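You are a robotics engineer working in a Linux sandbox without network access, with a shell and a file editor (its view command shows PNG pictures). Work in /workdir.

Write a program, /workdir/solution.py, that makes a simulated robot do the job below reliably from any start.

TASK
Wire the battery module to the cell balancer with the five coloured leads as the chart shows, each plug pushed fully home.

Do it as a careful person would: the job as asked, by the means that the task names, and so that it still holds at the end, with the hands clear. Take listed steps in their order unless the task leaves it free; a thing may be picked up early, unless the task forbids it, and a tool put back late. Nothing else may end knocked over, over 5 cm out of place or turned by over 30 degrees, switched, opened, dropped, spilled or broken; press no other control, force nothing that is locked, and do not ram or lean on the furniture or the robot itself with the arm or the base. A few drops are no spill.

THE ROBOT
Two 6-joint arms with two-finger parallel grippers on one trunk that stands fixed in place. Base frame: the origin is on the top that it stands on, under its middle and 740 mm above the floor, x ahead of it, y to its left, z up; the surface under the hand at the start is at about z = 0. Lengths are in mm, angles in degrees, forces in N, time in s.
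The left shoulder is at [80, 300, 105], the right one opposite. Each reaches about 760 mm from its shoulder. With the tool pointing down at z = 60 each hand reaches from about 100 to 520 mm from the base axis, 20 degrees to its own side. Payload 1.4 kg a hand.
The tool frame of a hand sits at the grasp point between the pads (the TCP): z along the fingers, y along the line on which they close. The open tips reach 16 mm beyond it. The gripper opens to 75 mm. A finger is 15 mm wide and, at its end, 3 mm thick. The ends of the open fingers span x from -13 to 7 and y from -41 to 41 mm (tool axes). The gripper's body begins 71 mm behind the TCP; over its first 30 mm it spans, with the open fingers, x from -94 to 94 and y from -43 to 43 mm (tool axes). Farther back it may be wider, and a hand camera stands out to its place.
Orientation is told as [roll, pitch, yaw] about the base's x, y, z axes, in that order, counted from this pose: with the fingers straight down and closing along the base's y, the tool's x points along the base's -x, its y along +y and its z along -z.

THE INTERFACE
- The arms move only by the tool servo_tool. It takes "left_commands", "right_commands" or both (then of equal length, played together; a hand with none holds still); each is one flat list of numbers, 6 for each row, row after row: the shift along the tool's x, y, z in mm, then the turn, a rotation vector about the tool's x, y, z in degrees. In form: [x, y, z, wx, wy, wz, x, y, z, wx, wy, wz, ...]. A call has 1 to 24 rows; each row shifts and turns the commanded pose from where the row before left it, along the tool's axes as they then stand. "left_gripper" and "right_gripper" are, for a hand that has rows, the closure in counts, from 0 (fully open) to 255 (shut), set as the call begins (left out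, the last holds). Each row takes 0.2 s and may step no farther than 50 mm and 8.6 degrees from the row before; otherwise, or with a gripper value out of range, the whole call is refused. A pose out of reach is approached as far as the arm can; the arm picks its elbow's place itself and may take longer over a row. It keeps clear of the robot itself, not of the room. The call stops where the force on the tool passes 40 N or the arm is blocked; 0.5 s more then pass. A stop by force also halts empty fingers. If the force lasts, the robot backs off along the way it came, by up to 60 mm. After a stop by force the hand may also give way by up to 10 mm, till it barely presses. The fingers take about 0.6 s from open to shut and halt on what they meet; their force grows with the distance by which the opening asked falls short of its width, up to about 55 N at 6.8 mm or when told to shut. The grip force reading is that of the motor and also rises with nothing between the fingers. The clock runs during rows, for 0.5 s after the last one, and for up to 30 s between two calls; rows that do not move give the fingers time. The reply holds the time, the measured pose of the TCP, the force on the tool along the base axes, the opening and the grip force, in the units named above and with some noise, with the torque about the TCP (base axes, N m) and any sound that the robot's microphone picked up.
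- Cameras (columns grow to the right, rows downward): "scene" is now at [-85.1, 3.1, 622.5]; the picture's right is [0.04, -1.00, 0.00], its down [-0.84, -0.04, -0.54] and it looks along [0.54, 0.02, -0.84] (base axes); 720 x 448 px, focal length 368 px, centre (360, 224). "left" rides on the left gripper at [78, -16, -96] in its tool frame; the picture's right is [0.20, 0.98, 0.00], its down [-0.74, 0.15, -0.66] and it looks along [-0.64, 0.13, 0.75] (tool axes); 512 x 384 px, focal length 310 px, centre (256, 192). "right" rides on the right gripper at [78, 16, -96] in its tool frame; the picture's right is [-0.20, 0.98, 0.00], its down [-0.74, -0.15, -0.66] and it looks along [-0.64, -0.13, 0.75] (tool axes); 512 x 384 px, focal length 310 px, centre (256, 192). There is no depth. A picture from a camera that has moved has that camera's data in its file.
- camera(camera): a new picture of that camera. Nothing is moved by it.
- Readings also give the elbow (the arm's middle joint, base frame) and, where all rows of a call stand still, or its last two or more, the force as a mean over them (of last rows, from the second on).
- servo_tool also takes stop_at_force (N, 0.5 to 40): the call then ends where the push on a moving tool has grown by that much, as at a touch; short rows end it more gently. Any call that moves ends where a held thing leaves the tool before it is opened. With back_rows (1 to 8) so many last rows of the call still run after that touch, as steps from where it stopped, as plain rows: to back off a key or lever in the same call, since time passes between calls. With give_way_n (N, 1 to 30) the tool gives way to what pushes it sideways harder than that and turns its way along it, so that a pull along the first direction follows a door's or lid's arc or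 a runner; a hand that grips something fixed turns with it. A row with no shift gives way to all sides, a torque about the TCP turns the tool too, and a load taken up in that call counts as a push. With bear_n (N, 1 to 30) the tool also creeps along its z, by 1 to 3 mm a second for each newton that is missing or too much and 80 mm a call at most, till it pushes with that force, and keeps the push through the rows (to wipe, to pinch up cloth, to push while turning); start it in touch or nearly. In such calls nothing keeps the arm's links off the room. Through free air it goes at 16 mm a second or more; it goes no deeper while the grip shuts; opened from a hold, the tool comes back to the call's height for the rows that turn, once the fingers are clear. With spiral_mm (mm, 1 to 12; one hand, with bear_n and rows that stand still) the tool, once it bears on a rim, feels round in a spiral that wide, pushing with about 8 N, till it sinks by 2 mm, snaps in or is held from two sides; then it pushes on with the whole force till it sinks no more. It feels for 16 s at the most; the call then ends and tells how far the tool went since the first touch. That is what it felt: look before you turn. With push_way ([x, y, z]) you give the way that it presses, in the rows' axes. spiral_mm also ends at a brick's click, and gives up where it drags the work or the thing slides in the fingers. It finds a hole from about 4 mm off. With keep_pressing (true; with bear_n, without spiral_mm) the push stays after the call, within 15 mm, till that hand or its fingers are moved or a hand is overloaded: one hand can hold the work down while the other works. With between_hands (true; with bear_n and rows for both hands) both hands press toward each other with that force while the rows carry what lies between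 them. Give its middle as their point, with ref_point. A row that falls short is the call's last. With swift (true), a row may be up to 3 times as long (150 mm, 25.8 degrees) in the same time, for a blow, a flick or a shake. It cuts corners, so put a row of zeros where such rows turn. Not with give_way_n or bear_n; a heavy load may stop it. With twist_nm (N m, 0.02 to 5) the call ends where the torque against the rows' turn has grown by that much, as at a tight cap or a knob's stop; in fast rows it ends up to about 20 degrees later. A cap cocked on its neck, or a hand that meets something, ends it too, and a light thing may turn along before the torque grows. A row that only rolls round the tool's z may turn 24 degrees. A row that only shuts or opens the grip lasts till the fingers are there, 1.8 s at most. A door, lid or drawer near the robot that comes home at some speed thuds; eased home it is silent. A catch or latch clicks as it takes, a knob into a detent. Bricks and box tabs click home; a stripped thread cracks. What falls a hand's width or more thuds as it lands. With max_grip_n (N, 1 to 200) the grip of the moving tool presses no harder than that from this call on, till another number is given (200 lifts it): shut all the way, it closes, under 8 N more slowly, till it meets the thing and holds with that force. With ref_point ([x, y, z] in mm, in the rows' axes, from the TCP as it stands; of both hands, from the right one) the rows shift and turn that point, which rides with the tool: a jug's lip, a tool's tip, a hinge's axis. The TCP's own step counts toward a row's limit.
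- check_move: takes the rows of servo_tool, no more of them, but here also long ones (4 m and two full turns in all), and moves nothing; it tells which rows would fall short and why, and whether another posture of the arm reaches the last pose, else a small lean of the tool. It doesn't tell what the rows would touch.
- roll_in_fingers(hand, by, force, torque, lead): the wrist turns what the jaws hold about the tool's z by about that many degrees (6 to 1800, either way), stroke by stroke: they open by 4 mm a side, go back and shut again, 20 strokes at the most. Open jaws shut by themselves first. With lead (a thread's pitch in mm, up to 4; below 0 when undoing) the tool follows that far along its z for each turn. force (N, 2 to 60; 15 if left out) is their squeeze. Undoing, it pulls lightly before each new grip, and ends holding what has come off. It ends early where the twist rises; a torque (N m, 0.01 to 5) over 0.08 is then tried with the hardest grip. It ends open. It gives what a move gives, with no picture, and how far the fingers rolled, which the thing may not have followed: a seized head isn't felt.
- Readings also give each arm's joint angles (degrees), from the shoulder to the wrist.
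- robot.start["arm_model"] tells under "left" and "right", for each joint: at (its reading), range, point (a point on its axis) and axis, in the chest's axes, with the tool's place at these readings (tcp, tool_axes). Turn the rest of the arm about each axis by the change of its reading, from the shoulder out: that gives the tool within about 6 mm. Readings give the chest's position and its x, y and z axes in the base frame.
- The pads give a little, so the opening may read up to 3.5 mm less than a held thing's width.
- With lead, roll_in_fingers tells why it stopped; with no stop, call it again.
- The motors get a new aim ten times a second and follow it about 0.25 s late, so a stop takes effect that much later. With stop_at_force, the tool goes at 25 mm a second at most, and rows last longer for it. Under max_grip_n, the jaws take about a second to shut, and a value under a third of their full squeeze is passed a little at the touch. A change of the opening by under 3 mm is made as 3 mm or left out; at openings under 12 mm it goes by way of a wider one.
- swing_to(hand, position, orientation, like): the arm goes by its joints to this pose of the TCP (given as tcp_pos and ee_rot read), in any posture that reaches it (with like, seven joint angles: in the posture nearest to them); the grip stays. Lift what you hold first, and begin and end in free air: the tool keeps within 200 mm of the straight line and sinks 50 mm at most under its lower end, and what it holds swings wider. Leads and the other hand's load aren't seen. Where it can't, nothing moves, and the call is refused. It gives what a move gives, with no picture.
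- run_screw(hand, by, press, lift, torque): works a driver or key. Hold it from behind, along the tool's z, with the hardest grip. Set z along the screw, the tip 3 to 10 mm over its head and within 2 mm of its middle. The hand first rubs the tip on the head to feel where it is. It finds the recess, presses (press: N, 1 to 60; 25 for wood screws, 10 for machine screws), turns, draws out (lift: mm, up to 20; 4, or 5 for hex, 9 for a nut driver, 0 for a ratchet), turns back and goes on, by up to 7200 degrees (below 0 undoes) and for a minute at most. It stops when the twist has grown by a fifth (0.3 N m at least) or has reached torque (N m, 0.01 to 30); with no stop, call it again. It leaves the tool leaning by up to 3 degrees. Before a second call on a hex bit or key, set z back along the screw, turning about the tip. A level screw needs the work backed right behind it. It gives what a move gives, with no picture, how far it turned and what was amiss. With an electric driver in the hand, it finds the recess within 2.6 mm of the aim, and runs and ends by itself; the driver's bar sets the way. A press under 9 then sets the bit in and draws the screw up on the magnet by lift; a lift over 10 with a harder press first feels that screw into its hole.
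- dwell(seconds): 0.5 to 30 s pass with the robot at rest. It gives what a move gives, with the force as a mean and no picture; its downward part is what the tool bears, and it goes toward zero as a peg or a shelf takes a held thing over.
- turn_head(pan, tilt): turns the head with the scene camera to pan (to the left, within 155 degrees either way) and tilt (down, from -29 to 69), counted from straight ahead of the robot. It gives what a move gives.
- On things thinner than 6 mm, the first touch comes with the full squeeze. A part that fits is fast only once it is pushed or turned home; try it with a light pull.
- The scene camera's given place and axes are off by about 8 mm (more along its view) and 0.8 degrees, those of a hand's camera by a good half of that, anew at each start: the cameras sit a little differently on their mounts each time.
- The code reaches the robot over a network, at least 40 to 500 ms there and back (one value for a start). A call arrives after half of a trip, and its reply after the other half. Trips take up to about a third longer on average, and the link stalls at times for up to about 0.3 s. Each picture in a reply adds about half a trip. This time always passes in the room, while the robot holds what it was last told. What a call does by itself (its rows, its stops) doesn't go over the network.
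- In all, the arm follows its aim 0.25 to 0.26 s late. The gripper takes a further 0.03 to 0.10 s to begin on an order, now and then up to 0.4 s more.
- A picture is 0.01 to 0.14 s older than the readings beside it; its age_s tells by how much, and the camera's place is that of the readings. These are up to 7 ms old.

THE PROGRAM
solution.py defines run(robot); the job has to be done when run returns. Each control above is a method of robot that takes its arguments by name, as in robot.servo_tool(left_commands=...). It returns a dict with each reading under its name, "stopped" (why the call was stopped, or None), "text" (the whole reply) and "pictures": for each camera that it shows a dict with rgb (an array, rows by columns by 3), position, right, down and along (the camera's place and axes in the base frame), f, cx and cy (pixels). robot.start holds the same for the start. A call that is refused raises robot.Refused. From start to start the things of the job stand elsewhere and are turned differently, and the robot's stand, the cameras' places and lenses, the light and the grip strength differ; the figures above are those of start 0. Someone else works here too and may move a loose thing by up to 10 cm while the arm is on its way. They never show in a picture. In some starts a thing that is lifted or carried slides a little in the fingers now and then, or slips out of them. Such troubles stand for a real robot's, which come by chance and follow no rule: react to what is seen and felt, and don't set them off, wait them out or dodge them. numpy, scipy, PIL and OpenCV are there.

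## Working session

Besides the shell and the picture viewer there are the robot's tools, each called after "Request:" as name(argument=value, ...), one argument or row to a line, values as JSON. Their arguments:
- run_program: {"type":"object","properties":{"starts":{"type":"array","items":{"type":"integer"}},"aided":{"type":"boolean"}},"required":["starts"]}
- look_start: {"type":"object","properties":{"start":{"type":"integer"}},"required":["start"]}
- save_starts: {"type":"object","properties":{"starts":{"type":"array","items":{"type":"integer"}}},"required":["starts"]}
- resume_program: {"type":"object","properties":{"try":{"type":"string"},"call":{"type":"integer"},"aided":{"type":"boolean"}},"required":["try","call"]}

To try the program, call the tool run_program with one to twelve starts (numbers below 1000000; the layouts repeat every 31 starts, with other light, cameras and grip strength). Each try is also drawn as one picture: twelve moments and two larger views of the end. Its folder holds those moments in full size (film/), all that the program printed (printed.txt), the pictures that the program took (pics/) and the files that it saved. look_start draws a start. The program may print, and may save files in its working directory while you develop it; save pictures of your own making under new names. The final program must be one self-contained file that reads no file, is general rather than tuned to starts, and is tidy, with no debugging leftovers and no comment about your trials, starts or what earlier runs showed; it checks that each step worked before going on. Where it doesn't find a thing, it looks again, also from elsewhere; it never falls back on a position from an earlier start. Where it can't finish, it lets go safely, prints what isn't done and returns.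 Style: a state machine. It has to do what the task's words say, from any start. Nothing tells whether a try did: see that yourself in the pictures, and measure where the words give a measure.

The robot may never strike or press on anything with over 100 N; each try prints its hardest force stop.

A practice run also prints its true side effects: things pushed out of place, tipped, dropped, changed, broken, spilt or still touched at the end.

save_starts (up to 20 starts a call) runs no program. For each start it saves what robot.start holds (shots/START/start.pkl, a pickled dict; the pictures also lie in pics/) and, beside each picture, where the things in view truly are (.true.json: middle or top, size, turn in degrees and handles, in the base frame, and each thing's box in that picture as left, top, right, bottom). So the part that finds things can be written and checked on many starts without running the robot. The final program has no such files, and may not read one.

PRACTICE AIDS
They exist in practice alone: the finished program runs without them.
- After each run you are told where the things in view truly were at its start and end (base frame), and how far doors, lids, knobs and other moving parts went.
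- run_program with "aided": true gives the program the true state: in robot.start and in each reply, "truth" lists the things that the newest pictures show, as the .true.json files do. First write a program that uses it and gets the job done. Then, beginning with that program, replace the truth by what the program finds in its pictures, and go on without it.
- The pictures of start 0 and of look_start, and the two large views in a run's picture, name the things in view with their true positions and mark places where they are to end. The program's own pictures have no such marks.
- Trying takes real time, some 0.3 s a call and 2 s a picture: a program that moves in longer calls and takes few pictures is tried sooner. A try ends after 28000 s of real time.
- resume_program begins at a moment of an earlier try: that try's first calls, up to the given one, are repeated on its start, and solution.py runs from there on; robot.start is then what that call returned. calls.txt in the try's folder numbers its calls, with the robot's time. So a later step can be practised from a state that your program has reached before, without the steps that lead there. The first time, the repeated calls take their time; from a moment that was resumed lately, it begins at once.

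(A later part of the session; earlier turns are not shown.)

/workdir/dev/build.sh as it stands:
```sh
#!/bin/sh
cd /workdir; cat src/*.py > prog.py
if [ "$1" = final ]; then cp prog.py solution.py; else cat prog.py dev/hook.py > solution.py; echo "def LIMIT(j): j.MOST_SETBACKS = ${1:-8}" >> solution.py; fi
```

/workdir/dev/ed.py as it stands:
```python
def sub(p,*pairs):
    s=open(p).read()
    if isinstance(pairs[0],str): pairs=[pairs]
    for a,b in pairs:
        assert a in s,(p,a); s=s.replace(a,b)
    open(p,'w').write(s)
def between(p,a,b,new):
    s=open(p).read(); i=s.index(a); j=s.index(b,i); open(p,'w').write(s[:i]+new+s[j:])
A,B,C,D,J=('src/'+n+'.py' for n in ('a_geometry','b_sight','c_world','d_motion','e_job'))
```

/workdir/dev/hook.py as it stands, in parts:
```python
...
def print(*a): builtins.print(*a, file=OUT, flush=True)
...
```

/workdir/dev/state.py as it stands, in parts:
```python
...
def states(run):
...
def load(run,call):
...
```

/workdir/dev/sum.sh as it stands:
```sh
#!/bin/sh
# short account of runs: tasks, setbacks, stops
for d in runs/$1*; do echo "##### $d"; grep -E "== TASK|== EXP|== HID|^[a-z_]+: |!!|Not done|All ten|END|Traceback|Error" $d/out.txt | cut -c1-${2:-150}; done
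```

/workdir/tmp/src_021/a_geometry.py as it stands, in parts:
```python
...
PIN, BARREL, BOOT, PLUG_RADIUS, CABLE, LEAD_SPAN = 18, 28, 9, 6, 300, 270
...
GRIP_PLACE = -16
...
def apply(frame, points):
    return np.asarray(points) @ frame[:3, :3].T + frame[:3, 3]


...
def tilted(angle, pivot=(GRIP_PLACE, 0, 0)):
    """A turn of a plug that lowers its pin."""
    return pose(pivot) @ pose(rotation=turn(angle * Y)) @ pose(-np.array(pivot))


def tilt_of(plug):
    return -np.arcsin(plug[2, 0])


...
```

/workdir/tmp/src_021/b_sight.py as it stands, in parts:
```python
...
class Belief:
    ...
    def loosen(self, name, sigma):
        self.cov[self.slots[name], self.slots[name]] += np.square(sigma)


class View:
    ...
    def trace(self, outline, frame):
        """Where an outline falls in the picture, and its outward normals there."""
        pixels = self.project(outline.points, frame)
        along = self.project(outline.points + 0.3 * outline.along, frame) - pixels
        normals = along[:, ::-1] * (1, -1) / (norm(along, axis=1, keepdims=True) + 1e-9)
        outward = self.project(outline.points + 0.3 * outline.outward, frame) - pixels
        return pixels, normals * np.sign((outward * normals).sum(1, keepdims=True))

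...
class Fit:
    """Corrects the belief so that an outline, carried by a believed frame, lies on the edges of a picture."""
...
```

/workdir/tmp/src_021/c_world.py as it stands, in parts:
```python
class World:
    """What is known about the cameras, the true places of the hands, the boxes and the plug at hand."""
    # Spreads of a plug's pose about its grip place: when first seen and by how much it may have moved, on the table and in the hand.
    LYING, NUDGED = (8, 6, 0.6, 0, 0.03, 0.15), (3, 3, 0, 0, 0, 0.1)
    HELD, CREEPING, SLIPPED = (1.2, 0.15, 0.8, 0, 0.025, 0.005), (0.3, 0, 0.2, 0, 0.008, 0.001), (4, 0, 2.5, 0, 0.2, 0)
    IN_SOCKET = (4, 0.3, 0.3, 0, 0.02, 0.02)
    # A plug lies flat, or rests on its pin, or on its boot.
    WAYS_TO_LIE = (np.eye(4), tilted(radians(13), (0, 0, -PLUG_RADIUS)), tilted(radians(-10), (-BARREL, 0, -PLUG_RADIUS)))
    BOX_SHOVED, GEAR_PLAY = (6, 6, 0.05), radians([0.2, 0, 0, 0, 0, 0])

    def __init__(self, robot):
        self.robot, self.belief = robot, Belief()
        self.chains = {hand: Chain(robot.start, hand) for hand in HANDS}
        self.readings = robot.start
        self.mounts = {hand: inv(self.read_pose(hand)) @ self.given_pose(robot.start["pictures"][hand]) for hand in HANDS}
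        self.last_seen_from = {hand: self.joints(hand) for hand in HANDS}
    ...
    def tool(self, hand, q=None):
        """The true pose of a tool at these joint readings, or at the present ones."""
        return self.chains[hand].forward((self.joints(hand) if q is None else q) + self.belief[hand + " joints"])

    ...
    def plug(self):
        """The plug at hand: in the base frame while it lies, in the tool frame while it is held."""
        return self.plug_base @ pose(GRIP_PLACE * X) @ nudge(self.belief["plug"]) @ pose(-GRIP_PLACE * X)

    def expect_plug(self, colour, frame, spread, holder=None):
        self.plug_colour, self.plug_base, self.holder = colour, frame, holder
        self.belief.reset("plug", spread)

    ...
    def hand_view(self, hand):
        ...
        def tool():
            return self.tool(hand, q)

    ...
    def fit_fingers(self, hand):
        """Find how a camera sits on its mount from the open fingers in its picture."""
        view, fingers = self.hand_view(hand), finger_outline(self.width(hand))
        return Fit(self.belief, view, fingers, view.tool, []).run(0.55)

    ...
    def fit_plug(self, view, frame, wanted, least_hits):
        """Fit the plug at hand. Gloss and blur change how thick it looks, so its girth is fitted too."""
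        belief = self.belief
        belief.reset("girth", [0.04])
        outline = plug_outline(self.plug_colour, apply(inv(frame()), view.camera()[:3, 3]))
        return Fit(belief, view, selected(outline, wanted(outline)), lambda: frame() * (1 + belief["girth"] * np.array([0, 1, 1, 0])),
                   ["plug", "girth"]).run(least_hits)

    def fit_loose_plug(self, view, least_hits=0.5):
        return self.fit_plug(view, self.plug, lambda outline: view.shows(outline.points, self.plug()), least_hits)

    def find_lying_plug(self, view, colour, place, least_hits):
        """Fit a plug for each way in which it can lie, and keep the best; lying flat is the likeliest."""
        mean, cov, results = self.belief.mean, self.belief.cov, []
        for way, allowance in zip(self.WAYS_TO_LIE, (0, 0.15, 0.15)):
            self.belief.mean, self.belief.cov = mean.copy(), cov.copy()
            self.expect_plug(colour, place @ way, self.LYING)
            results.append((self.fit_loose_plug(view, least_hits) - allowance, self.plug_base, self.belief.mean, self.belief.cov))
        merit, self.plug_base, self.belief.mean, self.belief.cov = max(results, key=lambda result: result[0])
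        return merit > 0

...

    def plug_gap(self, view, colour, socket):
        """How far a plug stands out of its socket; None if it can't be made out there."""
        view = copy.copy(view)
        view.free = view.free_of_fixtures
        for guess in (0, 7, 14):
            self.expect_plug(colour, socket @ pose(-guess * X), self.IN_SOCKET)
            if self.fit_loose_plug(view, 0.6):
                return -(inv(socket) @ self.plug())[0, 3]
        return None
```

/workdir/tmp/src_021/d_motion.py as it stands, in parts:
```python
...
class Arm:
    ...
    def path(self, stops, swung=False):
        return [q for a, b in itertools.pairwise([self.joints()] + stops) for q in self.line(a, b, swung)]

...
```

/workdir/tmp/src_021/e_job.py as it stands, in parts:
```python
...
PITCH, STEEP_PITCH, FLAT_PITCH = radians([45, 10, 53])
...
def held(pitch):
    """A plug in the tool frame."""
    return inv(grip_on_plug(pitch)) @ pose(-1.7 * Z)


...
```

View /workdir/tmp/a.png

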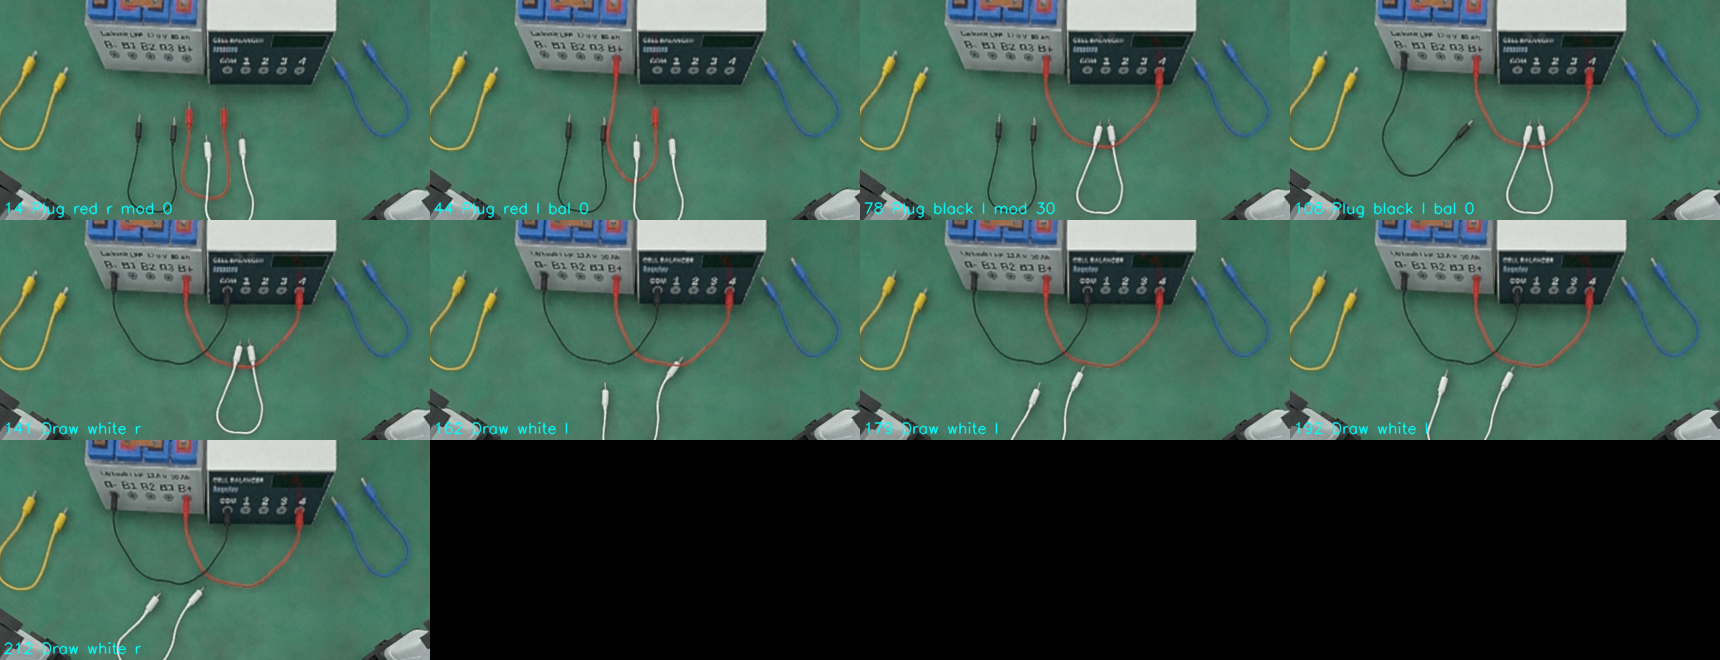

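```bash
cd /workdir && for n in 35 36 41 44 48 34; do sh dev/sum.sh 022_start$n 130 | grep -v 'TASK Plugg\|HIDDEN\|^All ten\|gaps' | sed 's/ cover [0-9.]*//; s/\[\[.*//' | cut -c1-130; done
```

```text
##### runs/022_start35
  == TASK Drawi red (154 18 6 h-80) right DRAW to (69 -129 6 h-35) cost 192
  == EXPECT (211 -43 6 h31) (209 -11 6 h40) 
  == TASK Drawi blue (260 -187 6 h22) right DRAW to (224 -151 6 h-34) cost 124
  == EXPECT (257 -169 6 h-19) (328 -229 6 h30) 
  == TASK Drawi red (115 -134 6 h29) left DRAW to (235 -254 6 h95) cost 268
  == EXPECT (204 -126 6 h104) (196 -43 6 h97) 
  == TASK Drawi red (167 -148 6 h73) left DRAW to (211 -173 6 h117) cost 114
  == EXPECT (184 -125 6 h105) 
END t 861.7 cpu 63 setbacks 4
##### runs/022_start36
  == TASK Drawi white (168 -91 6 h-17) right DRAW to (168 109 6 h-73) cost 152
  == EXPECT (223 -23 6 h-67) (220 -81 6 h-62) 
  == TASK Drawi white (256 -32 6 h-80) left DRAW to (178 45 6 h-70) cost 144
  == EXPECT (242 -33 6 h-50) (189 -24 6 h-60) 
  == TASK Drawi white (160 77 6 h-50) left DRAW to (215 172 6 h-65) cost 146
  == EXPECT (182 52 6 h-105) (225 -33 6 h-59) 
  == TASK Drawi white (214 42 6 h28) right DRAW to (193 -36 6 h86) cost 61
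  == EXPECT (218 13 6 h62) 
END t 1008.0 cpu 61 setbacks 4
##### runs/022_start41
      !! stop stopped in row 2 (left hand): the force on the tool passed its limit at 40 N (the readings are from after the 
  == TASK Press red (421 -204 40 h-0) right balancer lean -30 cost 35
regrip: the plug can't be made out in its socket
  == TASK Press red (418 -205 40 h-1) left balancer lean -15 cost 84
regrip: the plug can't be made out in its socket
  == TASK Drawi red (341 -160 6 h-44) left DRAW to (235 -132 6 h-25) cost 127
  == EXPECT (318 -165 6 h-22) 
approach: the plug lies on another lead
  == TASK Drawi red (221 -88 6 h-69) left DRAW to (276 7 6 h-124) cost 117
  == EXPECT (279 -102 6 h-88) 
  == TASK Press red (415 -209 40 h-1) left balancer lean -30 cost 155
  == TASK Drawi white (200 -54 6 h3) left DRAW to (156 110 6 h-28) cost 108
  == EXPECT (226 -15 6 h-61) (244 -73 6 h-64) 
##### runs/022_start44
  == TASK Drawi white (204 -51 6 h55) right DRAW to (83 -121 6 h74) cost 185
  == EXPECT (245 -76 6 h16) (264 -114 6 h2) 
  == TASK Drawi white (144 -97 6 h-2) right DRAW to (144 103 6 h-82) cost 200
  == EXPECT (177 -1 6 h-72) (223 -116 6 h-53) 
  == TASK Drawi blue (261 -158 6 h-124) left DRAW to (166 -103 6 h-117) cost 65
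  == EXPECT (306 -220 6 h-40) (326 -184 6 h-27) 
draw_clear: a pose is out of reach
  == TASK Drawi blue (275 -142 6 h33) left DRAW to (169 -114 6 h41) cost 65
  == EXPECT (329 -183 6 h-24) (314 -225 6 h-37) 
END t 754.7 cpu 61 setbacks 4
##### runs/022_start48
      !! stop stopped in row 2 (left hand): the force on the tool passed its limit at 40 N (the readings are from after the 
  == TASK Press yellow (408 -141 40 h-1) right balancer lean -15 cost 24
  == TASK Drawi black (262 35 6 h5) left DRAW to (227 70 6 h-24) cost 40
  == EXPECT (276 44 6 h-25) (306 128 6 h7) 
  == TASK Drawi black (265 56 6 h-60) left DRAW to (287 78 6 h-45) cost 35
  == EXPECT (298 67 6 h-45) 
  == TASK Drawi white (238 -218 6 h15) right DRAW to (91 -133 6 h-20) cost 157
  == EXPECT (228 -166 6 h-14) (277 -192 6 h-17) 
  == TASK Drawi white (181 -58 6 h-35) left DRAW to (152 48 6 h-55) cost 109
  == EXPECT (234 -83 6 h-58) (176 -143 6 h-75) 
  == TASK Drawi white (134 54 6 h-2) right DRAW to (177 79 6 h-19) cost 91
  == EXPECT (214 -86 6 h-63) (153 -94 6 h-84) 
  == TASK Press blue (422 37 40 h-3) left module lean 0 cost 14
  == TASK Press blue (423 38 40 h-3) right module lean -15 cost 70
END t 946.3 cpu 66 setbacks 8
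##### runs/022_start34
  == TASK Drawi white (172 -178 6 h-39) right DRAW to (76 -123 6 h-63) cost 254
  == EXPECT (257 -116 6 h2) (243 -136 6 h-4) 
      !! stop stopped in row 2 (right hand): the force on the tool passed its limit at 40 N (the readings are from after the
  == TASK Press blue (427 -165 40 h1) left balancer lean 0 cost 0
```

```bash
cd /workdir && for n in 41 48 34; do echo "#### $n"; grep -B12 -A5 '!! stop' runs/022_start$n/out.txt | grep -v 'fit\[\|looked\|creep' | cut -c1-170; done
```

```text
#### 41
      push (4, 0, 0) tip [ 6.   1.4 -1.4] true [ 0.6  1.  10.2] p-23 h0 F [-7.4, 4.6, -0.8] bend [-2.1  2.3]
      push (10, 0, 0) tip [10.9  1.4 -5. ] true [-0.2  0.4  9.6] p-30 h1 F [-10.0, -3.6, -0.6] bend [-4.9  6.6]
    feel (0, 0.3) True tip [10.9  1.4 -5. ] true [-0.2  0.4  9.6] p-30 h1
[66] t=112.8 push_home
      push (15, 0, 0) tip [14.3  1.8 -7.1] true [-0.3 -0.6 10.2] p-34 h1 F [-16.4, 1.1, -2.4] bend [-7.3 10.3]
      push (20, 0, 0) tip [19.3  2.1 -9.7] true [0.6 0.1 9.8] p-39 h3 F [-19.2, -0.2, -2.1] bend [-10.   13.7]
      push (24, 0, 0) tip [ 25.7   2.3 -11.5] true [ 0.6 -0.3 12.2] p-46 h6 F [-23.7, 2.3, -3.9] bend [-11.5  16.9]
      push (27, 0, 0) tip [35.2  4.6 -5.7] true [ 1.8  0.3 19.8] p-54 h8 F [-27.3, 2.5, -4.1] bend [-12.2  17.6]
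      push (30, 0, 0) tip [36.3  5.4 -5.4] true [ 1.8  0.3 19.8] p-54 h8 F [-29.5, 0.6, -2.2] bend [-13.9  19.7]
      !! stop stopped in row 2 (left hand): the force on the tool passed its limit at 40 N (the readings are from after the 
      push (32, 0, 0) tip [25.6 -0.9 -0.6] true [ 2.7  0.4 27.5] p-53 h8 F [-1.5, -0.3, 0.1] bend [0. 0.]
     tip [25.6 -0.9 -0.6] true [ 2.7  0.4 27.5] p-53 h8 w 10.8 [0. 0. 0.] [0. 0.]
[72] t=119.0 let_go
The red plug hasn't snapped into the balancer yet.
      move n=5 at [ 386.  -192.3   97.2] err [  6.4   3.1 -15.8] 
#### 48
      push (4, 0, 0) tip [ 7.8  1.2 -0.3] true [ 7.  -0.5 -0. ] p-2 h-1 F [-7.6, 6.3, -1.0] bend [-3.2  2.6]
      push (10, 0, 0) tip [15.8  2.8  0.2] true [13.  -0.5 -0.5] p-1 h-1 F [-13.7, 6.2, -1.9] bend [-6.8  6.9]
    feel (0, 0.3) True tip [15.8  2.8  0.2] true [13.  -0.5 -0.5] p-1 h-1
[135] t=203.7 push_home
      push (15, 0, 0) tip [20.3  3.7  1.2] true [15.  -0.5  0.5] p-1 h-1 F [-19.2, 3.4, -1.0] bend [-11.1  10. ]
      push (20, 0, 0) tip [22.2  5.2  1.4] true [15.  -0.5  0.5] p-1 h-1 F [-27.4, 8.9, -2.4] bend [-15.   13.5]
      push (24, 0, 0) tip [23.8  5.8  2.2] true [16.   0.   0.5] p-1 h0 F [-26.5, 2.6, -1.2] bend [-17.9  16.2]
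      !! stop stopped in row 2 (left hand): the force on the tool passed its limit at 40 N (the readings are from after the 
      push (27, 0, 0) tip [16.3  1.8  0.9] true [16.  0.  0.] p-0 h0 F [-5.9, 5.7, -3.4] bend [0. 0.]
     tip [16.3  1.8  0.9] true [16.  0.  0.] p-0 h0 w 10.4 [-1.1  0.  -0.3] [-7.7  0.1]
[139] t=207.6 let_go
The yellow plug hasn't snapped into the balancer yet.
      move n=5 at [ 365.7 -134.2  122.4] err [6.7 3.4 4.3] 
#### 34
      push (4, 0, 0) tip [11.6 -0.5  1. ] true [10.   0.5  0.5] p-1 h1 F [-7.6, -1.1, -1.2] bend [-4.   2.2]
      push (10, 0, 0) tip [15.9 -1.5  1.9] true [13.   0.5  0.5] p-1 h1 F [-14.8, -1.1, -0.2] bend [-9.   4.7]
    feel (0, 0.3) True tip [15.9 -1.5  1.9] true [13.   0.5  0.5] p-1 h1
[340] t=528.6 push_home
      !! stop stopped in row 2 (right hand): the force on the tool passed its limit at 40 N (the readings are from after the
      push (15, 0, 0) tip [14.2  0.2  0.8] true [13.   0.5  0.5] p-1 h1 F [1.8, 2.0, -2.0] bend [0. 0.]
     tip [14.2  0.2  0.8] true [13.   0.5  0.5] p-1 h1 w 10.2 [ 0.4 -0.   0.7] [-0.8 -0.1]
[341] t=530.1 let_go
The blue plug hasn't snapped into the balancer yet.
      move n=5 at [ 377.3 -186.9  105.9] err [ 1.3 -1.1 -1.8] 
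```

```bash
cd /workdir && sed -n '/^\[4[4-9]\] .*approach/,/^\[66\]/p' runs/022_start41/out.txt | grep -v 'creep\|move n' | cut -c1-170; cat dev/pic.py; ls runs/022_start41/pics | sed -n 1,40p | tr '\n' ' '
```

```text
# pic.py RUN call[:x0,y0,x1,y1] ... : recorded pictures side by side (hand pictures turned upright)
import sys,pickle,glob; sys.path.insert(0,'.'); import numpy as np, cv2
L=pickle.load(open(glob.glob(f'runs/{sys.argv[1]}*')[0]+'/log.pkl','rb')); out=[]
for a in sys.argv[2:]:
    i=int(a.split(':')[0])
    while not L[i][2]['pictures']: i+=1
    c,p=list(L[i][2]['pictures'].items())[0]; im=cv2.imdecode(p['rgb'],1)[...,::-1]; im=(255*(im/255.)**.8).astype(np.uint8)
    if c!='scene': im=im[::-1,::-1]
    if ':' in a: x0,y0,x1,y1=map(int,a.split(':')[1].split(',')); im=im[y0:y1,x0:x1]
    k=min(600/im.shape[1],420/im.shape[0]); im=cv2.resize(im,None,fx=k,fy=k,interpolation=cv2.INTER_CUBIC); im=np.pad(im,((0,420-im.shape[0]),(0,600-im.shape[1]),(0,0)))
    cv2.putText(im,f'{i} {c}',(3,16),0,.55,(255,255,0),1,cv2.LINE_AA); out.append(im)
cols=2 if len(out)<5 else 3; out+=[0*out[0]]*(-len(out)%cols); cv2.imwrite('tmp/a.png',np.vstack([np.hstack(out[i:i+cols]) for i in range(0,len(out),cols)]))
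000_left.json 000_left.png 000_right.json 000_right.png 000_scene.json 000_scene.png 002_left.json 002_left.png 005_right.json 005_right.png 007_scene.json 007_scene.png 011_left.json 011_left.png 015_right.json 015_right.png 018_scene.json 018_scene.png 021_left.json 021_left.png 023_left.json 023_left.png 033_left.json 033_left.png 035_left.json 035_left.png 038_left.json 038_left.png 054_scene.json 054_scene.png 058_left.json 058_left.png 060_left.json 060_left.png 073_left.json 073_left.png 075_left.json 075_left.png 078_left.json 078_left.png 
```

```bash
cd /workdir && awk '/^\[/{split($1,a,/[\[\]]/); c=a[2]} c>=41 && c<=104' runs/022_start41/out.txt | grep -v 'creep\|move n\|plugs \|push (\|order\|balancer n=\|module n=' | cut -c1-150 | head -60; sed -n 50,85p runs/022_start41/calls.txt | grep camera
```

```text
[42] t=77.9 survey
  == TASK Plugg red cover 0.0 (348 -56 6 h-7) left balancer lean -15 cost 23
[43] t=77.9 approach
      fit[46] girth n=44 hits=0.91 ok d=[-0.8 -1.1 -0.3] [-0.   1.  -1.6]
      lying err [ 0.5  0.1 -0.3] 0.4
      fit[46] girth n=51 hits=0.90 ok d=[-8.3 -1.5  1.6] [ 0.  -5.3 -0. ]
      lying err [-5.1 -0.6  3.3] 2.0
      fit[46] girth n=44 hits=0.77 ok d=[-2.1 -1.4 -2.3] [ 0.   6.1 -2.1]
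      lying err [-1.9 -0.3  2.2] -0.1
     err [ 0.5  0.1 -0.3] 0.4 w 23.6 [-0.7 -0.6 -0. ] [ 1.  -1.6]
[46] t=86.1 grasp
      fit[48] girth n=50 hits=0.94 ok d=[1.3 1.7 0.1] [0.  0.4 0.6]
      lying err [ 0.5  0.1 -0.4] 0.7
     tip [-51.2 141.1 -34.1] true [-51.3 141.7 -33.5] p-1 h-9 w 10.0 [0. 0. 0.] [0. 0.]
[52] t=95.9 lift
[53] t=97.7 carry
      fit[58] girth n=37 hits=0.38 REJ d=[ 0. -0. -0.] [0. 0. 0.]
      fit[58] girth n=37 hits=0.68 REJ d=[ 0. -0. -0.] [0. 0. 0.]
      looked tip [-17.9   3.5  39.5] true [-21.2   3.   49.7] p-22 h0
     tip [-17.9   3.5  39.5] true [-21.2   3.   49.7] p-22 h0 w 10.0 [0. 0. 0.] [0. 0.]
[58] t=102.6 enter
      fit[60] girth n=37 hits=0.32 REJ d=[ 0. -0.  0.] [0. 0. 0.]
      fit[60] girth n=37 hits=0.54 REJ d=[ 0. -0.  0.] [0. 0. 0.]
      looked tip [-17.1  -3.9  11.5] true [-20.2  -4.   21.7] p-22 h0
      fit[62] girth n=37 hits=0.38 REJ d=[-0.  0.  0.] [0. 0. 0.]
      fit[62] girth n=37 hits=0.62 REJ d=[-0.  0.  0.] [0. 0. 0.]
      looked tip [-8.7  2.9 -2.9] true [-12.2   2.    8.7] p-22 h0
    feel (0, 0.3) True tip [10.9  1.4 -5. ] true [-0.2  0.4  9.6] p-30 h1
[66] t=112.8 push_home
      !! stop stopped in row 2 (left hand): the force on the tool passed its limit at 40 N (the readings are from after the 
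     tip [25.6 -0.9 -0.6] true [ 2.7  0.4 27.5] p-53 h8 w 10.8 [0. 0. 0.] [0. 0.]
[72] t=119.0 let_go
The red plug hasn't snapped into the balancer yet.
[78] t=131.6 survey
  == TASK Press red cover 0.0 (421 -204 40 h-0) right balancer lean -30 cost 35
[79] t=131.6 regrip
      fit[81] girth n=50 hits=0.18 REJ d=[-0.  0. -0.] [0. 0. 0.]
      lying err [12.  16.9 20.9] 37.7
      fit[81] girth n=50 hits=0.24 REJ d=[-0.  0. -0.] [0. 0. 0.]
      lying err [ 6.7 12.8 22.8] 37.7
      fit[81] girth n=50 hits=0.24 REJ d=[ 0.  0. -0.] [0. 0. 0.]
      lying err [ 1.4  8.7 24.8] 37.7
regrip: the plug can't be made out in its socket
[81] t=137.2 recover
[82] t=138.6 withdraw
[85] t=145.3 survey
  == TASK Press red cover 0.0 (418 -205 40 h-1) left balancer lean -15 cost 84
[86] t=145.3 regrip
      fit[89] girth n=50 hits=0.30 REJ d=[0. 0. 0.] [0. 0. 0.]
      lying err [12.  16.9 20.9] 37.7
      fit[89] girth n=50 hits=0.32 REJ d=[0. 0. 0.] [0. 0. 0.]
      lying err [ 6.7 12.8 22.8] 37.7
      fit[89] girth n=50 hits=0.32 REJ d=[0. 0. 0.] [0. 0. 0.]
      lying err [ 1.4  8.7 24.8] 37.7
regrip: the plug can't be made out in its socket
[89] t=154.8 recover
[90] t=156.2 withdraw
[94] t=166.3 survey
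  == TASK Drawi red cover 0.0 (341 -160 6 h-44) left DRAW to (235 -132 6 h-25) cost 127
  == EXPECT (318 -165 6 h-22) [[0.0, -28.0, 0.0], [0.0, -28.0, 0.0]]
58 102.7 s camera
60 105.1 s camera
62 107.3 s camera
79 131.7 s camera
81 137.3 s camera
```

```bash
cd /workdir && python3 - <<'E'
import cv2,numpy as np
ims=[cv2.imread(f'runs/022_start41/pics/{n}_left.png')[::-1,::-1] for n in ('035','058','060')]
cv2.imwrite('tmp/a.png',np.hstack(ims))
E
python3 - <<'E'
import pickle,glob,numpy as np
rows=[]
for f in sorted(glob.glob('/workdir/runs/0[12][0-9]_*/rec.pkl')):
    if f.split('/')[-2][:3] not in ('015','016','019','020','021','022'): continue
    for r in pickle.load(open(f,'rb')):
        if r['kind']=='look' and r['tru'] is not None and r['held']:
            t=np.degrees(np.arcsin(-r['tru'][2,0])); b=np.degrees(np.arcsin(-r['bel'][2,0]))
            tip=lambda F:F[:3,3]+18*F[:3,0]
            rows.append((f.split('/')[-2],r['call'],r['colour'],r['state'],t,b,*(tip(r['bel'])-tip(r['tru']))))
for c in ('black','red','white','yellow','blue'):
    a=np.array([r[4:] for r in rows if r[2]==c]); print(c,len(a),'tilt err pct',np.percentile(np.abs(a[:,0]-a[:,1]),[50,90,99,100]).round(1),'tip err',np.percentile(np.abs(a[:,2:]),[50,90,99],axis=0).round(1).T.tolist())
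print([(r[0][4:],r[1],r[2],round(r[4]),round(r[5]),round(r[8],1)) for r in rows if abs(r[4]-r[5])>6 and r[3]=='carry'])
E
```

```text
black 221 tilt err pct [ 0.9  2.1 12.6 13.7] tip err [[1.2, 3.2, 53.3], [0.5, 1.3, 8.1], [0.5, 1.7, 5.2]]
red 255 tilt err pct [ 0.9 10.  13.5 13.8] tip err [[1.7, 3.9, 28.8], [0.6, 1.6, 2.6], [0.6, 4.6, 6.6]]
white 199 tilt err pct [ 0.8  9.6 19.  23.1] tip err [[2.1, 4.3, 58.6], [0.5, 1.4, 2.5], [0.6, 7.0, 14.2]]
yellow 214 tilt err pct [0.7 1.5 2.4 4.4] tip err [[1.6, 3.5, 57.1], [0.5, 1.1, 1.7], [0.4, 0.9, 1.4]]
blue 180 tilt err pct [0.5 1.2 2.  2.5] tip err [[1.7, 4.1, 56.4], [0.5, 1.1, 2.2], [0.4, 1.1, 1.7]]
[('start2', 167, 'white', 10, 0, np.float64(7.1)), ('start12', 111, 'red', 9, -1, np.float64(6.9)), ('start12', 254, 'red', 14, 0, np.float64(4.6)), ('start2', 309, 'white', -9, 6, np.float64(-9.7)), ('start9', 263, 'black', 15, 1, np.float64(5.6)), ('start9', 341, 'black', 7, 0, np.float64(1.9)), ('start46', 211, 'white', -6, 0, np.float64(-2.2))]
```

View /workdir/tmp/a.png

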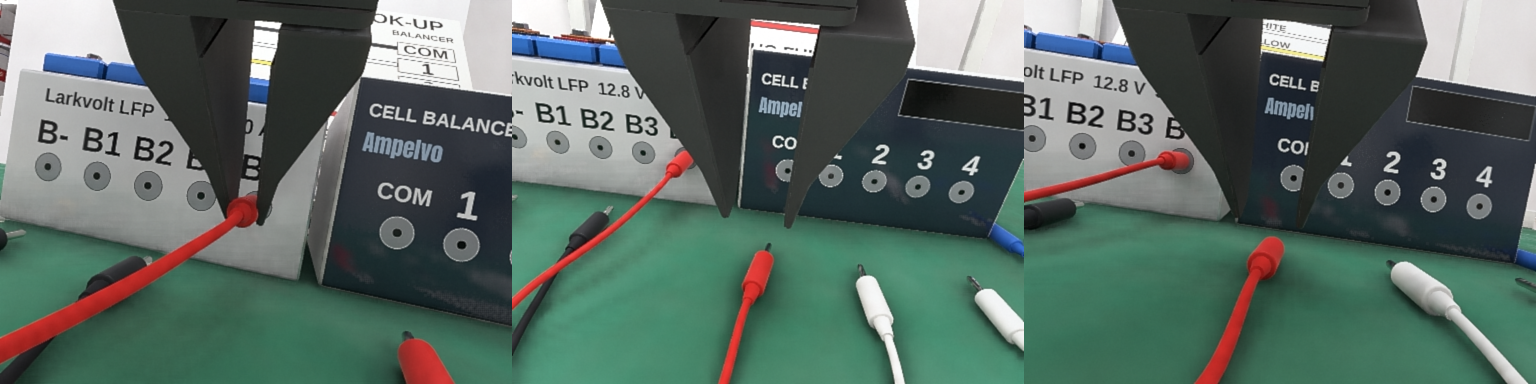

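```bash
cd /workdir && python3 - <<'E'
import cv2,numpy as np
ims=[cv2.resize(cv2.imread(f'runs/022_start41/pics/{n}_left.png')[::-1,::-1][130:300,150:350],None,fx=2.2,fy=2.2,interpolation=cv2.INTER_CUBIC) for n in ('033','073','075','078')]
cv2.imwrite('tmp/a.png',np.hstack(ims))
E
grep -c . runs/022_start41/calls.txt; grep -h 'fit.*girth' runs/02[12]*/out.txt | awk '{print $5}' | sort | uniq -c
```

```text
247
    152 REJ
   1687 ok
```

View /workdir/tmp/a.png

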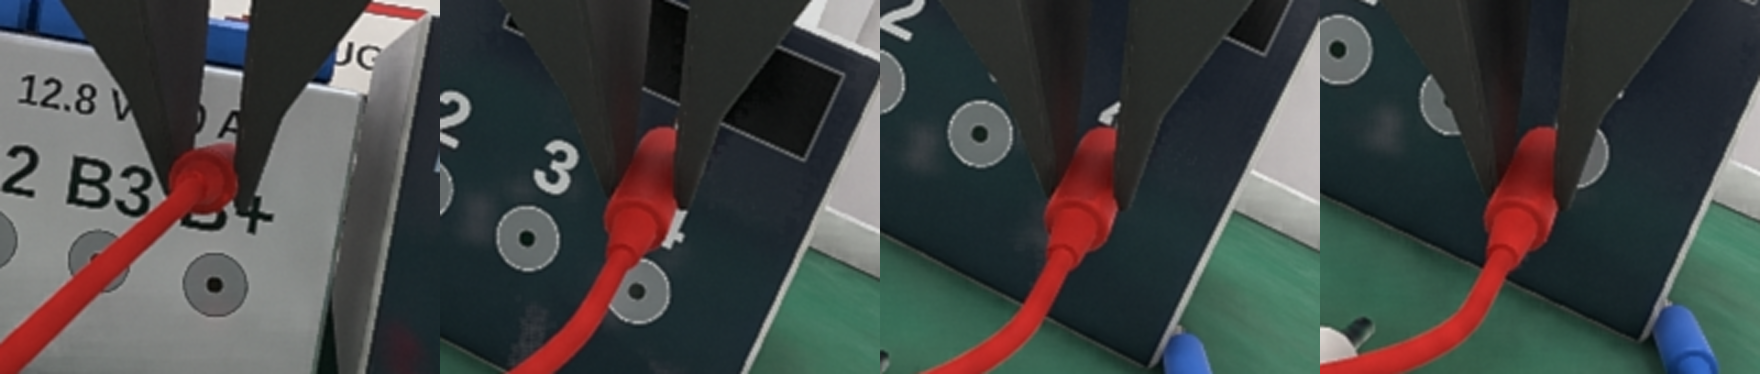

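```bash
cd /workdir && python3 - <<'E'
import pickle,glob,numpy as np
np.set_printoptions(suppress=True,precision=1,linewidth=200)
rows=[]
for f in sorted(glob.glob('/workdir/runs/0[12][0-9]_*/rec.pkl')):
    if f.split('/')[-2][:3] not in ('019','020','021','022'): continue
    for r in pickle.load(open(f,'rb')):
        if r['kind']=='push' and r['tru'] is not None and r['state']=='push_home':
            tip=lambda F:F[:3,3]+18*F[:3,0]
            t,b=tip(r['tru']),tip(r['bel']); up=np.array([0,-np.sin(r['lean']),np.cos(r['lean'])]); sd=np.array([0,np.cos(r['lean']),np.sin(r['lean'])])
            if abs(t[0])<25: rows.append((r['force'][0],t[0],b[0],b@up,b@sd,np.hypot(b[1],b[2])))
a=np.array(rows); ok=a[:,1]>5
print(len(a),ok.sum()); print(np.percentile(a[ok],[0,1,50,99,100],axis=0)); print(a[~ok])
E
cat > tmp/mk.py <<'E'
import sys; sys.path.insert(0,'dev')
from state import *
for run in sys.argv[1:]: states(run)
E
(python3 tmp/mk.py 019_start12 019_start2 019_start9 022_start46 022_start36 021_start6 >/dev/null 2>&1 &  python3 tmp/mk.py 016_start2 022_start48 022_start35 021_start23 022_start44 021_start1 > /dev/null 2>&1; wait); ls tmp/state_*
```

```text
573 562
[[  5.    9.8  13.   -2.7 -14.3   0.2]
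 [ 15.   12.6  14.9  -0.8 -11.    0.7]
 [ 20.   17.9  23.8   1.6   0.4   4.6]
 [ 30.4  18.6  30.9   5.1   9.6  12.3]
 [ 32.   19.1  33.3   6.9  13.   14.7]]
[[15.  -2.3 29.3 11.4 -3.  11.8]
 [20.  -2.3 30.6 12.1 -4.1 12.8]
 [24.  -2.3 31.4 12.6 -4.7 13.5]
 [27.  -1.3 32.9 13.1 -5.6 14.2]
 [30.  -1.3 33.7 13.7 -6.  14.9]
 [32.  -1.3 34.  13.7 -6.  15. ]
 [ 5.  -3.  25.4  8.3  1.4  8.4]
 [31.  -1.1 33.5 10.9 -5.2 12.1]
 [31.  -1.1 33.9 12.3 -4.2 13. ]
 [31.  -1.1 33.6 11.6 -6.8 13.4]
 [31.  -1.1 34.2 13.2 -5.5 14.3]]
tmp/state_016_start12.pkl
tmp/state_016_start2.pkl
tmp/state_016_start6.pkl
tmp/state_016_start9.pkl
tmp/state_019_start12.pkl
tmp/state_019_start2.pkl
tmp/state_019_start9.pkl
tmp/state_020_start2.pkl
tmp/state_020_start6.pkl
tmp/state_021_start1.pkl
tmp/state_021_start23.pkl
tmp/state_021_start6.pkl
tmp/state_022_start35.pkl
tmp/state_022_start36.pkl
tmp/state_022_start44.pkl
tmp/state_022_start46.pkl
tmp/state_022_start48.pkl
```

```bash
cd /workdir && cat > tmp/e1.py <<'E'
import sys; sys.path.insert(0,'dev')
from ed import *
between(C,'    def find_lying_plug(self','    def plug_gap','''    def best_fit(self, fit, guesses, spread):
        """Fit the plug at hand from several guesses, each a pose and a handicap, and keep the best fit if there is one."""
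        results = [(0, self.plug_base, self.belief.mean, self.belief.cov)]
        for frame, handicap in guesses:
            self.belief.mean, self.belief.cov = results[0][2].copy(), results[0][3].copy()
            self.expect_plug(self.plug_colour, frame, spread, self.holder)
            results.append((fit() - handicap, self.plug_base, self.belief.mean, self.belief.cov))
        merit, self.plug_base, self.belief.mean, self.belief.cov = max(results, key=lambda result: result[0])
        return merit > 0

    def find_lying_plug(self, view, colour, place, least_hits):
        self.expect_plug(colour, place, self.LYING)
        return self.best_fit(lambda: self.fit_loose_plug(view, least_hits), [(place @ way, rarity) for way, rarity in self.WAYS_TO_LIE], self.LYING)

    def fit_held_plug(self, view):
        """Fit the plug where it is believed to be in the fingers; if that fits poorly, allow that it has slid or swung."""
        def frame():
            return view.tool() @ self.plug()

        def fit():
            return self.fit_plug(view, frame, lambda outline: np.abs(view.trace(outline, frame())[1][:, 1]) > 0.6, 0.6)

        self.belief.loosen("plug", self.CREEPING)
        hits = fit()
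        guesses = [(self.plug() @ tilted(angle), max(hits + 0.12, 0.7)) for angle in radians([0, 12, -12, 24, -24])]
        return (hits < 0.8 and self.best_fit(fit, guesses, self.SLIPPED)) or hits > 0

''')
sub(C,('''    # A plug lies flat, or rests on its pin, or on its boot.
    WAYS_TO_LIE = (np.eye(4), tilted(radians(13), (0, 0, -PLUG_RADIUS)), tilted(radians(-10), (-BARREL, 0, -PLUG_RADIUS)))''','''    # A plug lies flat or, more rarely, rests on its pin or on its boot.
    WAYS_TO_LIE = ((np.eye(4), 0), (tilted(radians(13), (0, 0, -PLUG_RADIUS)), 0.15), (tilted(radians(-10), (-BARREL, 0, -PLUG_RADIUS)), 0.15))'''),
('(4, 0, 2.5, 0, 0.2, 0)','(3, 0.15, 1.5, 0, 0.1, 0.005)'))
E
python3 tmp/e1.py && sh dev/build.sh 12 && cat > dev/heldtest.py <<'E'
import sys,json; sys.path.insert(0,'dev')
from state import *
H=[]; _r=Fit.run
def r(s,l): x=_r(s,l); H.append(round(float(s.hits),2)); return x
Fit.run=r
rows=[]
for run in sys.argv[1:] or '019_start12 019_start2 019_start9 022_start46 022_start36 021_start6 016_start2 022_start48 022_start35 021_start23 022_start44 021_start1'.split():
    for rec in pickle.load(open(f'runs/{run}/rec.pkl','rb')):
        if rec['kind']!='look' or rec['tru'] is None or rec['state']!='carry' or rec['call'] not in states(run): continue
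        j=load(run,rec['call']); w=j.world; H.clear(); before=w.plug(); v=w.hand_view(rec['hand'])
        d=inv(rec['plug'])@w.plug(); bel=rec['bel']@d; tip=lambda F:apply(F,PIN*X)
        t,o,b=(np.degrees(tilt_of(F)) for F in (rec['tru'],rec['bel'],bel)); e=tip(bel)-tip(rec['tru']); rows.append((t-o,t-b,*e))
        if len(H)>1 or abs(t-b)>3.5: print(run,rec['call'],rec['colour'],f'true {t:.0f} old {o:.0f} new {b:.0f}',e,H)
a=np.abs(rows); print(len(a),np.percentile(a,[50,90,99],axis=0))
E
python3 dev/heldtest.py; cat > tmp/t1.py <<'E'
import sys,json; sys.path.insert(0,'dev')
from state import *
_r=Fit.run
def r(s,l): x=_r(s,l); print(round(float(s.hits),2),end=' '); return x
Fit.run=r
d='runs/022_start41/pics/'
def pic(n):
    p=json.load(open(d+n+'.json')); p=dict(p,rgb=cv2.imread(d+n+'.png')[...,::-1]); return p
print(list(pic('073_left'))); print({k:v for k,v in pic('073_left').items() if k!='rgb'})
E
python3 tmp/t1.py
```

```text
019_start12 111 red true 9 old -1 new 10 [2.9 3.2 0.2] [0.42, 0.35, 0.86, 0.29, 1.0, 0.09]
019_start12 254 red true 14 old 0 new 0 [7.4 2.4 4.6] [0.08, 0.27, 0.64, 0.06, 0.4, 0.27]
019_start12 310 black true 1 old 1 new 2 [ 0.1  0.6 -0.3] [0.65, 0.78, 0.22, 0.94, 0.27, 0.55]
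019_start12 360 black true -0 old 0 new 0 [3.1 0.8 0. ] [0.77, 0.62, 0.58, 0.82, 0.33, 0.55]
019_start12 393 white true -0 old -1 new -1 [0.9 0.  0.2] [0.69, 0.65, 0.79, 0.59, 0.44, 0.55]
019_start2 98 red true -0 old 1 new 1 [ 4.4  0.6 -0.9] [0.71, 0.74, 0.37, 0.41, 0.31, 0.33]
019_start2 231 black true 1 old 0 new 0 [ 1.4 -0.2  0.6] [0.34, 0.47, 0.42, 0.31, 0.47, 0.58]
019_start2 309 white true -9 old 6 new -9 [3.3 2.9 1.3] [0.65, 0.68, 0.36, 1.0, 0.27, 0.94]
019_start2 533 yellow true 1 old 2 new 2 [ 2.6  1.  -0.1] [0.74, 0.82, 0.5, 0.56, 0.38, 0.33]
019_start9 32 red true -0 old 1 new 1 [2.  0.3 0.5] [0.78, 0.75, 0.31, 0.81, 0.53, 0.64]
019_start9 129 black true 1 old -0 new 3 [-0.7  1.   0.5] [0.52, 0.74, 0.63, 0.44, 0.6, 0.36]
019_start9 174 white true 1 old -0 new -0 [ 3.4 -0.4  1.8] [0.52, 0.52, 0.37, 0.38, 0.4, 0.45]
019_start9 263 black true 15 old 1 new 1 [60.4 -9.   5.6] [0.22, 0.22, 0.49, 0.44, 0.53, 0.31]
019_start9 341 black true 7 old 0 new 0 [27.3  5.9  1.9] [0.11, 0.19, 0.26, 0.38, 0.4, 0.36]
022_start46 88 black true 1 old 1 new 1 [0.5 0.6 1.2] [0.78, 0.81, 0.63, 0.81, 0.56, 0.82]
022_start46 128 black true 1 old 0 new 0 [ 0.3  0.  -0. ] [0.59, 0.63, 0.37, 0.56, 0.44, 0.36]
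022_start46 211 white true -6 old 0 new -6 [-0.2 -2.1  0.7] [0.33, 0.7, 0.55, 0.31, 0.44, 0.45]
022_start36 29 red true -0 old 1 new 1 [ 0.7 -0.1 -0.5] [0.76, 0.79, 0.37, 0.69, 0.33, 0.42]
022_start36 60 red true 1 old 1 new 1 [ 1.6  0.8 -0.6] [0.73, 0.71, 0.71, 0.69, 0.4, 0.5]
022_start36 101 black true 1 old 1 new 1 [1.5 0.6 1.2] [0.65, 0.61, 0.47, 0.62, 0.27, 0.42]
022_start36 131 black true 1 old 0 new 0 [ 2.5  0.3 -0.2] [0.49, 0.49, 0.24, 0.5, 0.47, 0.42]
022_start36 203 yellow true 2 old 3 new 3 [ 4.1  0.1 -1. ] [0.69, 0.67, 0.23, 0.62, 0.33, 0.45]
022_start36 346 white true 1 old 0 new 13 [ 1.2 -0.  -9.8] [0.38, 0.38, 0.74, 0.35, 0.25, 0.45]
021_start6 27 red true -0 old 0 new 0 [1.8 0.2 0.1] [0.69, 0.77, 0.19, 0.71, 0.33, 0.55]
021_start6 122 black true 1 old 1 new 1 [ 0.4 -0.7  1. ] [0.56, 0.67, 0.13, 0.69, 0.44, 0.55]
021_start6 228 white true -0 old -0 new -0 [3.2 0.8 1.5] [0.46, 0.38, 0.48, 0.65, 0.53, 0.64]
016_start2 25 black true 1 old 0 new 10 [ 1.8  2.3 -5.7] [0.58, 0.61, 0.85, 0.31, 0.25, 0.33]
016_start2 95 black true -0 old -0 new -0 [ 0.9  0.8 -0.1] [0.34, 0.24, 0.54, 0.31, 0.53, 0.33]
016_start2 167 white true 10 old 0 new 0 [ 1.7 -1.1  7.1] [0.42, 0.42, 0.43, 0.47, 0.5, 0.36]
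016_start2 334 white true -0 old -1 new -1 [57.4  0.1  1.5] [0.63, 0.37, 0.64, 0.56, 0.56, 0.45]
016_start2 361 red true 1 old 1 new 2 [ 1.2 -0.6  0.7] [0.67, 0.74, 0.33, 0.94, 0.53, 0.55]
016_start2 389 yellow true 1 old 2 new 2 [2.3 0.5 0.7] [0.74, 0.79, 0.7, 0.52, 0.38, 0.17]
016_start2 418 yellow true -1 old -1 new -1 [ 1.2 -1.4  1.7] [0.7, 0.7, 0.37, 0.81, 0.44, 0.45]
016_start2 471 blue true -1 old -0 new -0 [2.4 0.5 1. ] [0.74, 0.78, 0.39, 1.0, 0.25, 0.91]
022_start48 127 yellow true -10 old -6 new -6 [ 0.   1.3 -1.5] [0.67, 0.65, 0.41, 0.76, 0.2, 0.33]
022_start48 189 black true -0 old 1 new 1 [ 0.4 -0.1  0.4] [0.74, 0.42, 0.52, 0.4, 0.12, 0.38]
022_start48 246 black true 2 old 1 new 1 [0.7 0.9 1.1] [0.52, 0.52, 0.26, 0.69, 0.4, 0.55]
022_start48 455 blue true 1 old 1 new 1 [ 3.6 -0.   0.9] [0.68, 0.65, 0.59, 0.75, 0.62, 0.31]
022_start35 29 black true 1 old 3 new 3 [0.4 0.1 0.5] [0.77, 0.56, 0.61, 0.81, 0.5, 0.82]
022_start35 67 black true 1 old 2 new 2 [ 0.4  0.1 -0.8] [0.77, 0.67, 0.29, 0.44, 0.4, 0.27]
022_start35 127 white true -0 old 0 new 0 [ 0.9 -0.8  0.1] [0.69, 0.7, 0.35, 0.53, 0.27, 0.55]
022_start35 417 red true -1 old -0 new -0 [ 6.9 -1.2  0.3] [0.69, 0.73, 0.48, 0.71, 0.73, 0.55]
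021_start23 110 black true -0 old 0 new 0 [ 2.   0.3 -0.1] [0.73, 0.74, 0.63, 0.59, 0.53, 0.45]
021_start23 140 black true 1 old 0 new 11 [ 1.8 -0.1 -9.1] [0.54, 0.54, 0.81, 0.71, 0.47, 0.55]
021_start23 269 white true -3 old -3 new -3 [57.9  4.6  0.7] [0.56, 0.78, 0.42, 0.5, 0.47, 0.38]
021_start23 373 blue true -0 old 1 new 1 [-0.9 -0.4  1. ] [0.7, 0.71, 0.56, 0.69, 0.19, 0.42]
021_start23 409 blue true -0 old -0 new -0 [2.6 0.1 0.4] [0.76, 0.81, 0.29, 0.81, 0.13, 0.25]
022_start44 92 black true -0 old -1 new 10 [-1.3 -0.3 -6. ] [0.52, 0.63, 0.79, 0.44, 0.38, 0.27]
022_start44 127 black true 1 old -0 new -0 [-0.4  0.   1.2] [0.37, 0.48, 0.39, 0.69, 0.56, 0.55]
022_start44 252 white true 1 old -0 new -0 [3.5 0.1 0.7] [0.19, 0.37, 0.39, 0.44, 0.5, 0.36]
021_start1 26 black true -0 old -0 new -0 [ 0.5 -0.3  0. ] [0.41, 0.41, 0.61, 0.56, 0.38, 0.17]
021_start1 56 black true 1 old 0 new 0 [-0.1 -1.4  1. ] [0.43, 0.35, 0.39, 0.44, 0.44, 0.17]
021_start1 108 red true 6 old 0 new 0 [ 3.  -0.6  2.6] [0.5, 0.54, 0.62, 0.59, 0.4, 0.55]
021_start1 177 red true 1 old 2 new 2 [ 3.5 -2.1  0.2] [0.76, 0.79, 0.52, 0.46, 0.25, 0.08]
021_start1 271 white true 1 old -0 new 18 [ -1.4  -1.3 -12.7] [0.38, 0.46, 0.37, 0.25, 0.81, 0.42]
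021_start1 313 yellow true 2 old 2 new 2 [-2.6 -1.6  1.3] [0.77, 0.77, 0.62, 0.81, 0.47, 0.55]
117 [[ 0.7  0.8  2.   0.6  0.6]
 [ 1.6  2.5  4.2  1.7  1.6]
 [13.7 13.7 58.5  5.7  9.7]]
['position', 'right', 'down', 'along', 'f', 'cx', 'cy', 'age_s', 'rgb']
{'position': [238.7, -205.3, 106.9], 'right': [-0.1097, 0.9253, -0.3628], 'down': [0.0661, 0.371, 0.9263], 'along': [0.9918, 0.0776, -0.1019], 'f': 309.9, 'cx': 256.0, 'cy': 192.0, 'age_s': 0.014}
```

```bash
cd /workdir && cat > tmp/e1.py <<'E'
import sys; sys.path.insert(0,'dev')
from ed import *
sub(C,('''        guesses = [(self.plug() @ tilted(angle), max(hits + 0.12, 0.7)) for angle in radians([0, 12, -12, 24, -24])]
''','''        guesses = [(self.plug() @ tilted(angle), max(hits + 0.12, 0.87 if angle else 0.7)) for angle in radians([0, 10, -10, 20, -20, -30])]
'''))
E
python3 tmp/e1.py && sh dev/build.sh 12; cat > tmp/t1.py <<'E'
import sys,json; sys.path.insert(0,'dev')
from state import *
_r=Fit.run
def r(s,l): x=_r(s,l); print(round(float(s.hits),2),end=' '); return x
Fit.run=r
d='runs/022_start41/pics/'
def pic(n): return dict(json.load(open(d+n+'.json')),rgb=cv2.imread(d+n+'.png')[...,::-1])
class R:
    start=pickle.load(open('shots/10/start.pkl','rb'))
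    def camera(s,camera): return dict(pictures={camera:pic(s.n)})
rb=R(); w=World(rb); rb.n='002_left'; w.fit_fingers('left'); w.readings=dict(w.readings,left_width=10.0); print()
for n in ('033','073','075','078'):
    w.expect_plug('red',held(PITCH),World.HELD,'left'); rb.n=n+'_left'; w.hand_view('left'); s=inv(held(PITCH))@w.plug(); print(n,np.degrees(tilt_of(s)),apply(s,GRIP_PLACE*X))
E
python3 tmp/t1.py; python3 dev/heldtest.py | awk '$1!~/start/ || ($5-$9)^2>9' | cut -c1-130
```

```text
0.91 
0.81 033 1.8643196385195682 [-16.    0.1   0.8]
0.41 0.7 0.13 0.85 0.19 0.76 0.83 073 -18.545930553270217 [-19.7  -0.   -1.4]
0.22 0.62 0.31 0.77 0.12 0.71 0.75 075 -5.81353709964777e-16 [-16.   0.  -0.]
0.35 0.54 0.28 0.77 0.25 0.71 0.83 078 -5.81353709964777e-16 [-16.   0.  -0.]
019_start12 254 red true 14 old 0 new 0 [7.4 2.4 4.6] [0.08, 0.27, 0.6, 0.19, 0.4, 0.27, 0.18]
019_start9 263 black true 15 old 1 new 1 [60.4 -9.   5.6] [0.22, 0.22, 0.38, 0.26, 0.68, 0.33, 0.17]
019_start9 341 black true 7 old 0 new 0 [27.3  5.9  1.9] [0.11, 0.19, 0.18, 0.44, 0.5, 0.38, 0.27]
016_start2 167 white true 10 old 0 new 0 [ 1.7 -1.1  7.1] [0.42, 0.42, 0.33, 0.31, 0.43, 0.45, 0.33]
022_start48 127 yellow true -10 old -6 new -6 [ 0.   1.3 -1.5] [0.67, 0.65, 0.53, 0.76, 0.41, 0.73, 0.42]
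021_start1 108 red true 6 old 0 new 0 [ 3.  -0.6  2.6] [0.5, 0.54, 0.7, 0.62, 0.32, 0.55, 0.25]
117 [[ 0.7  0.7  2.   0.6  0.5]
 [ 1.6  1.4  4.2  1.5  1.4]
 [13.7 12.9 58.5  5.7  5.4]]
```

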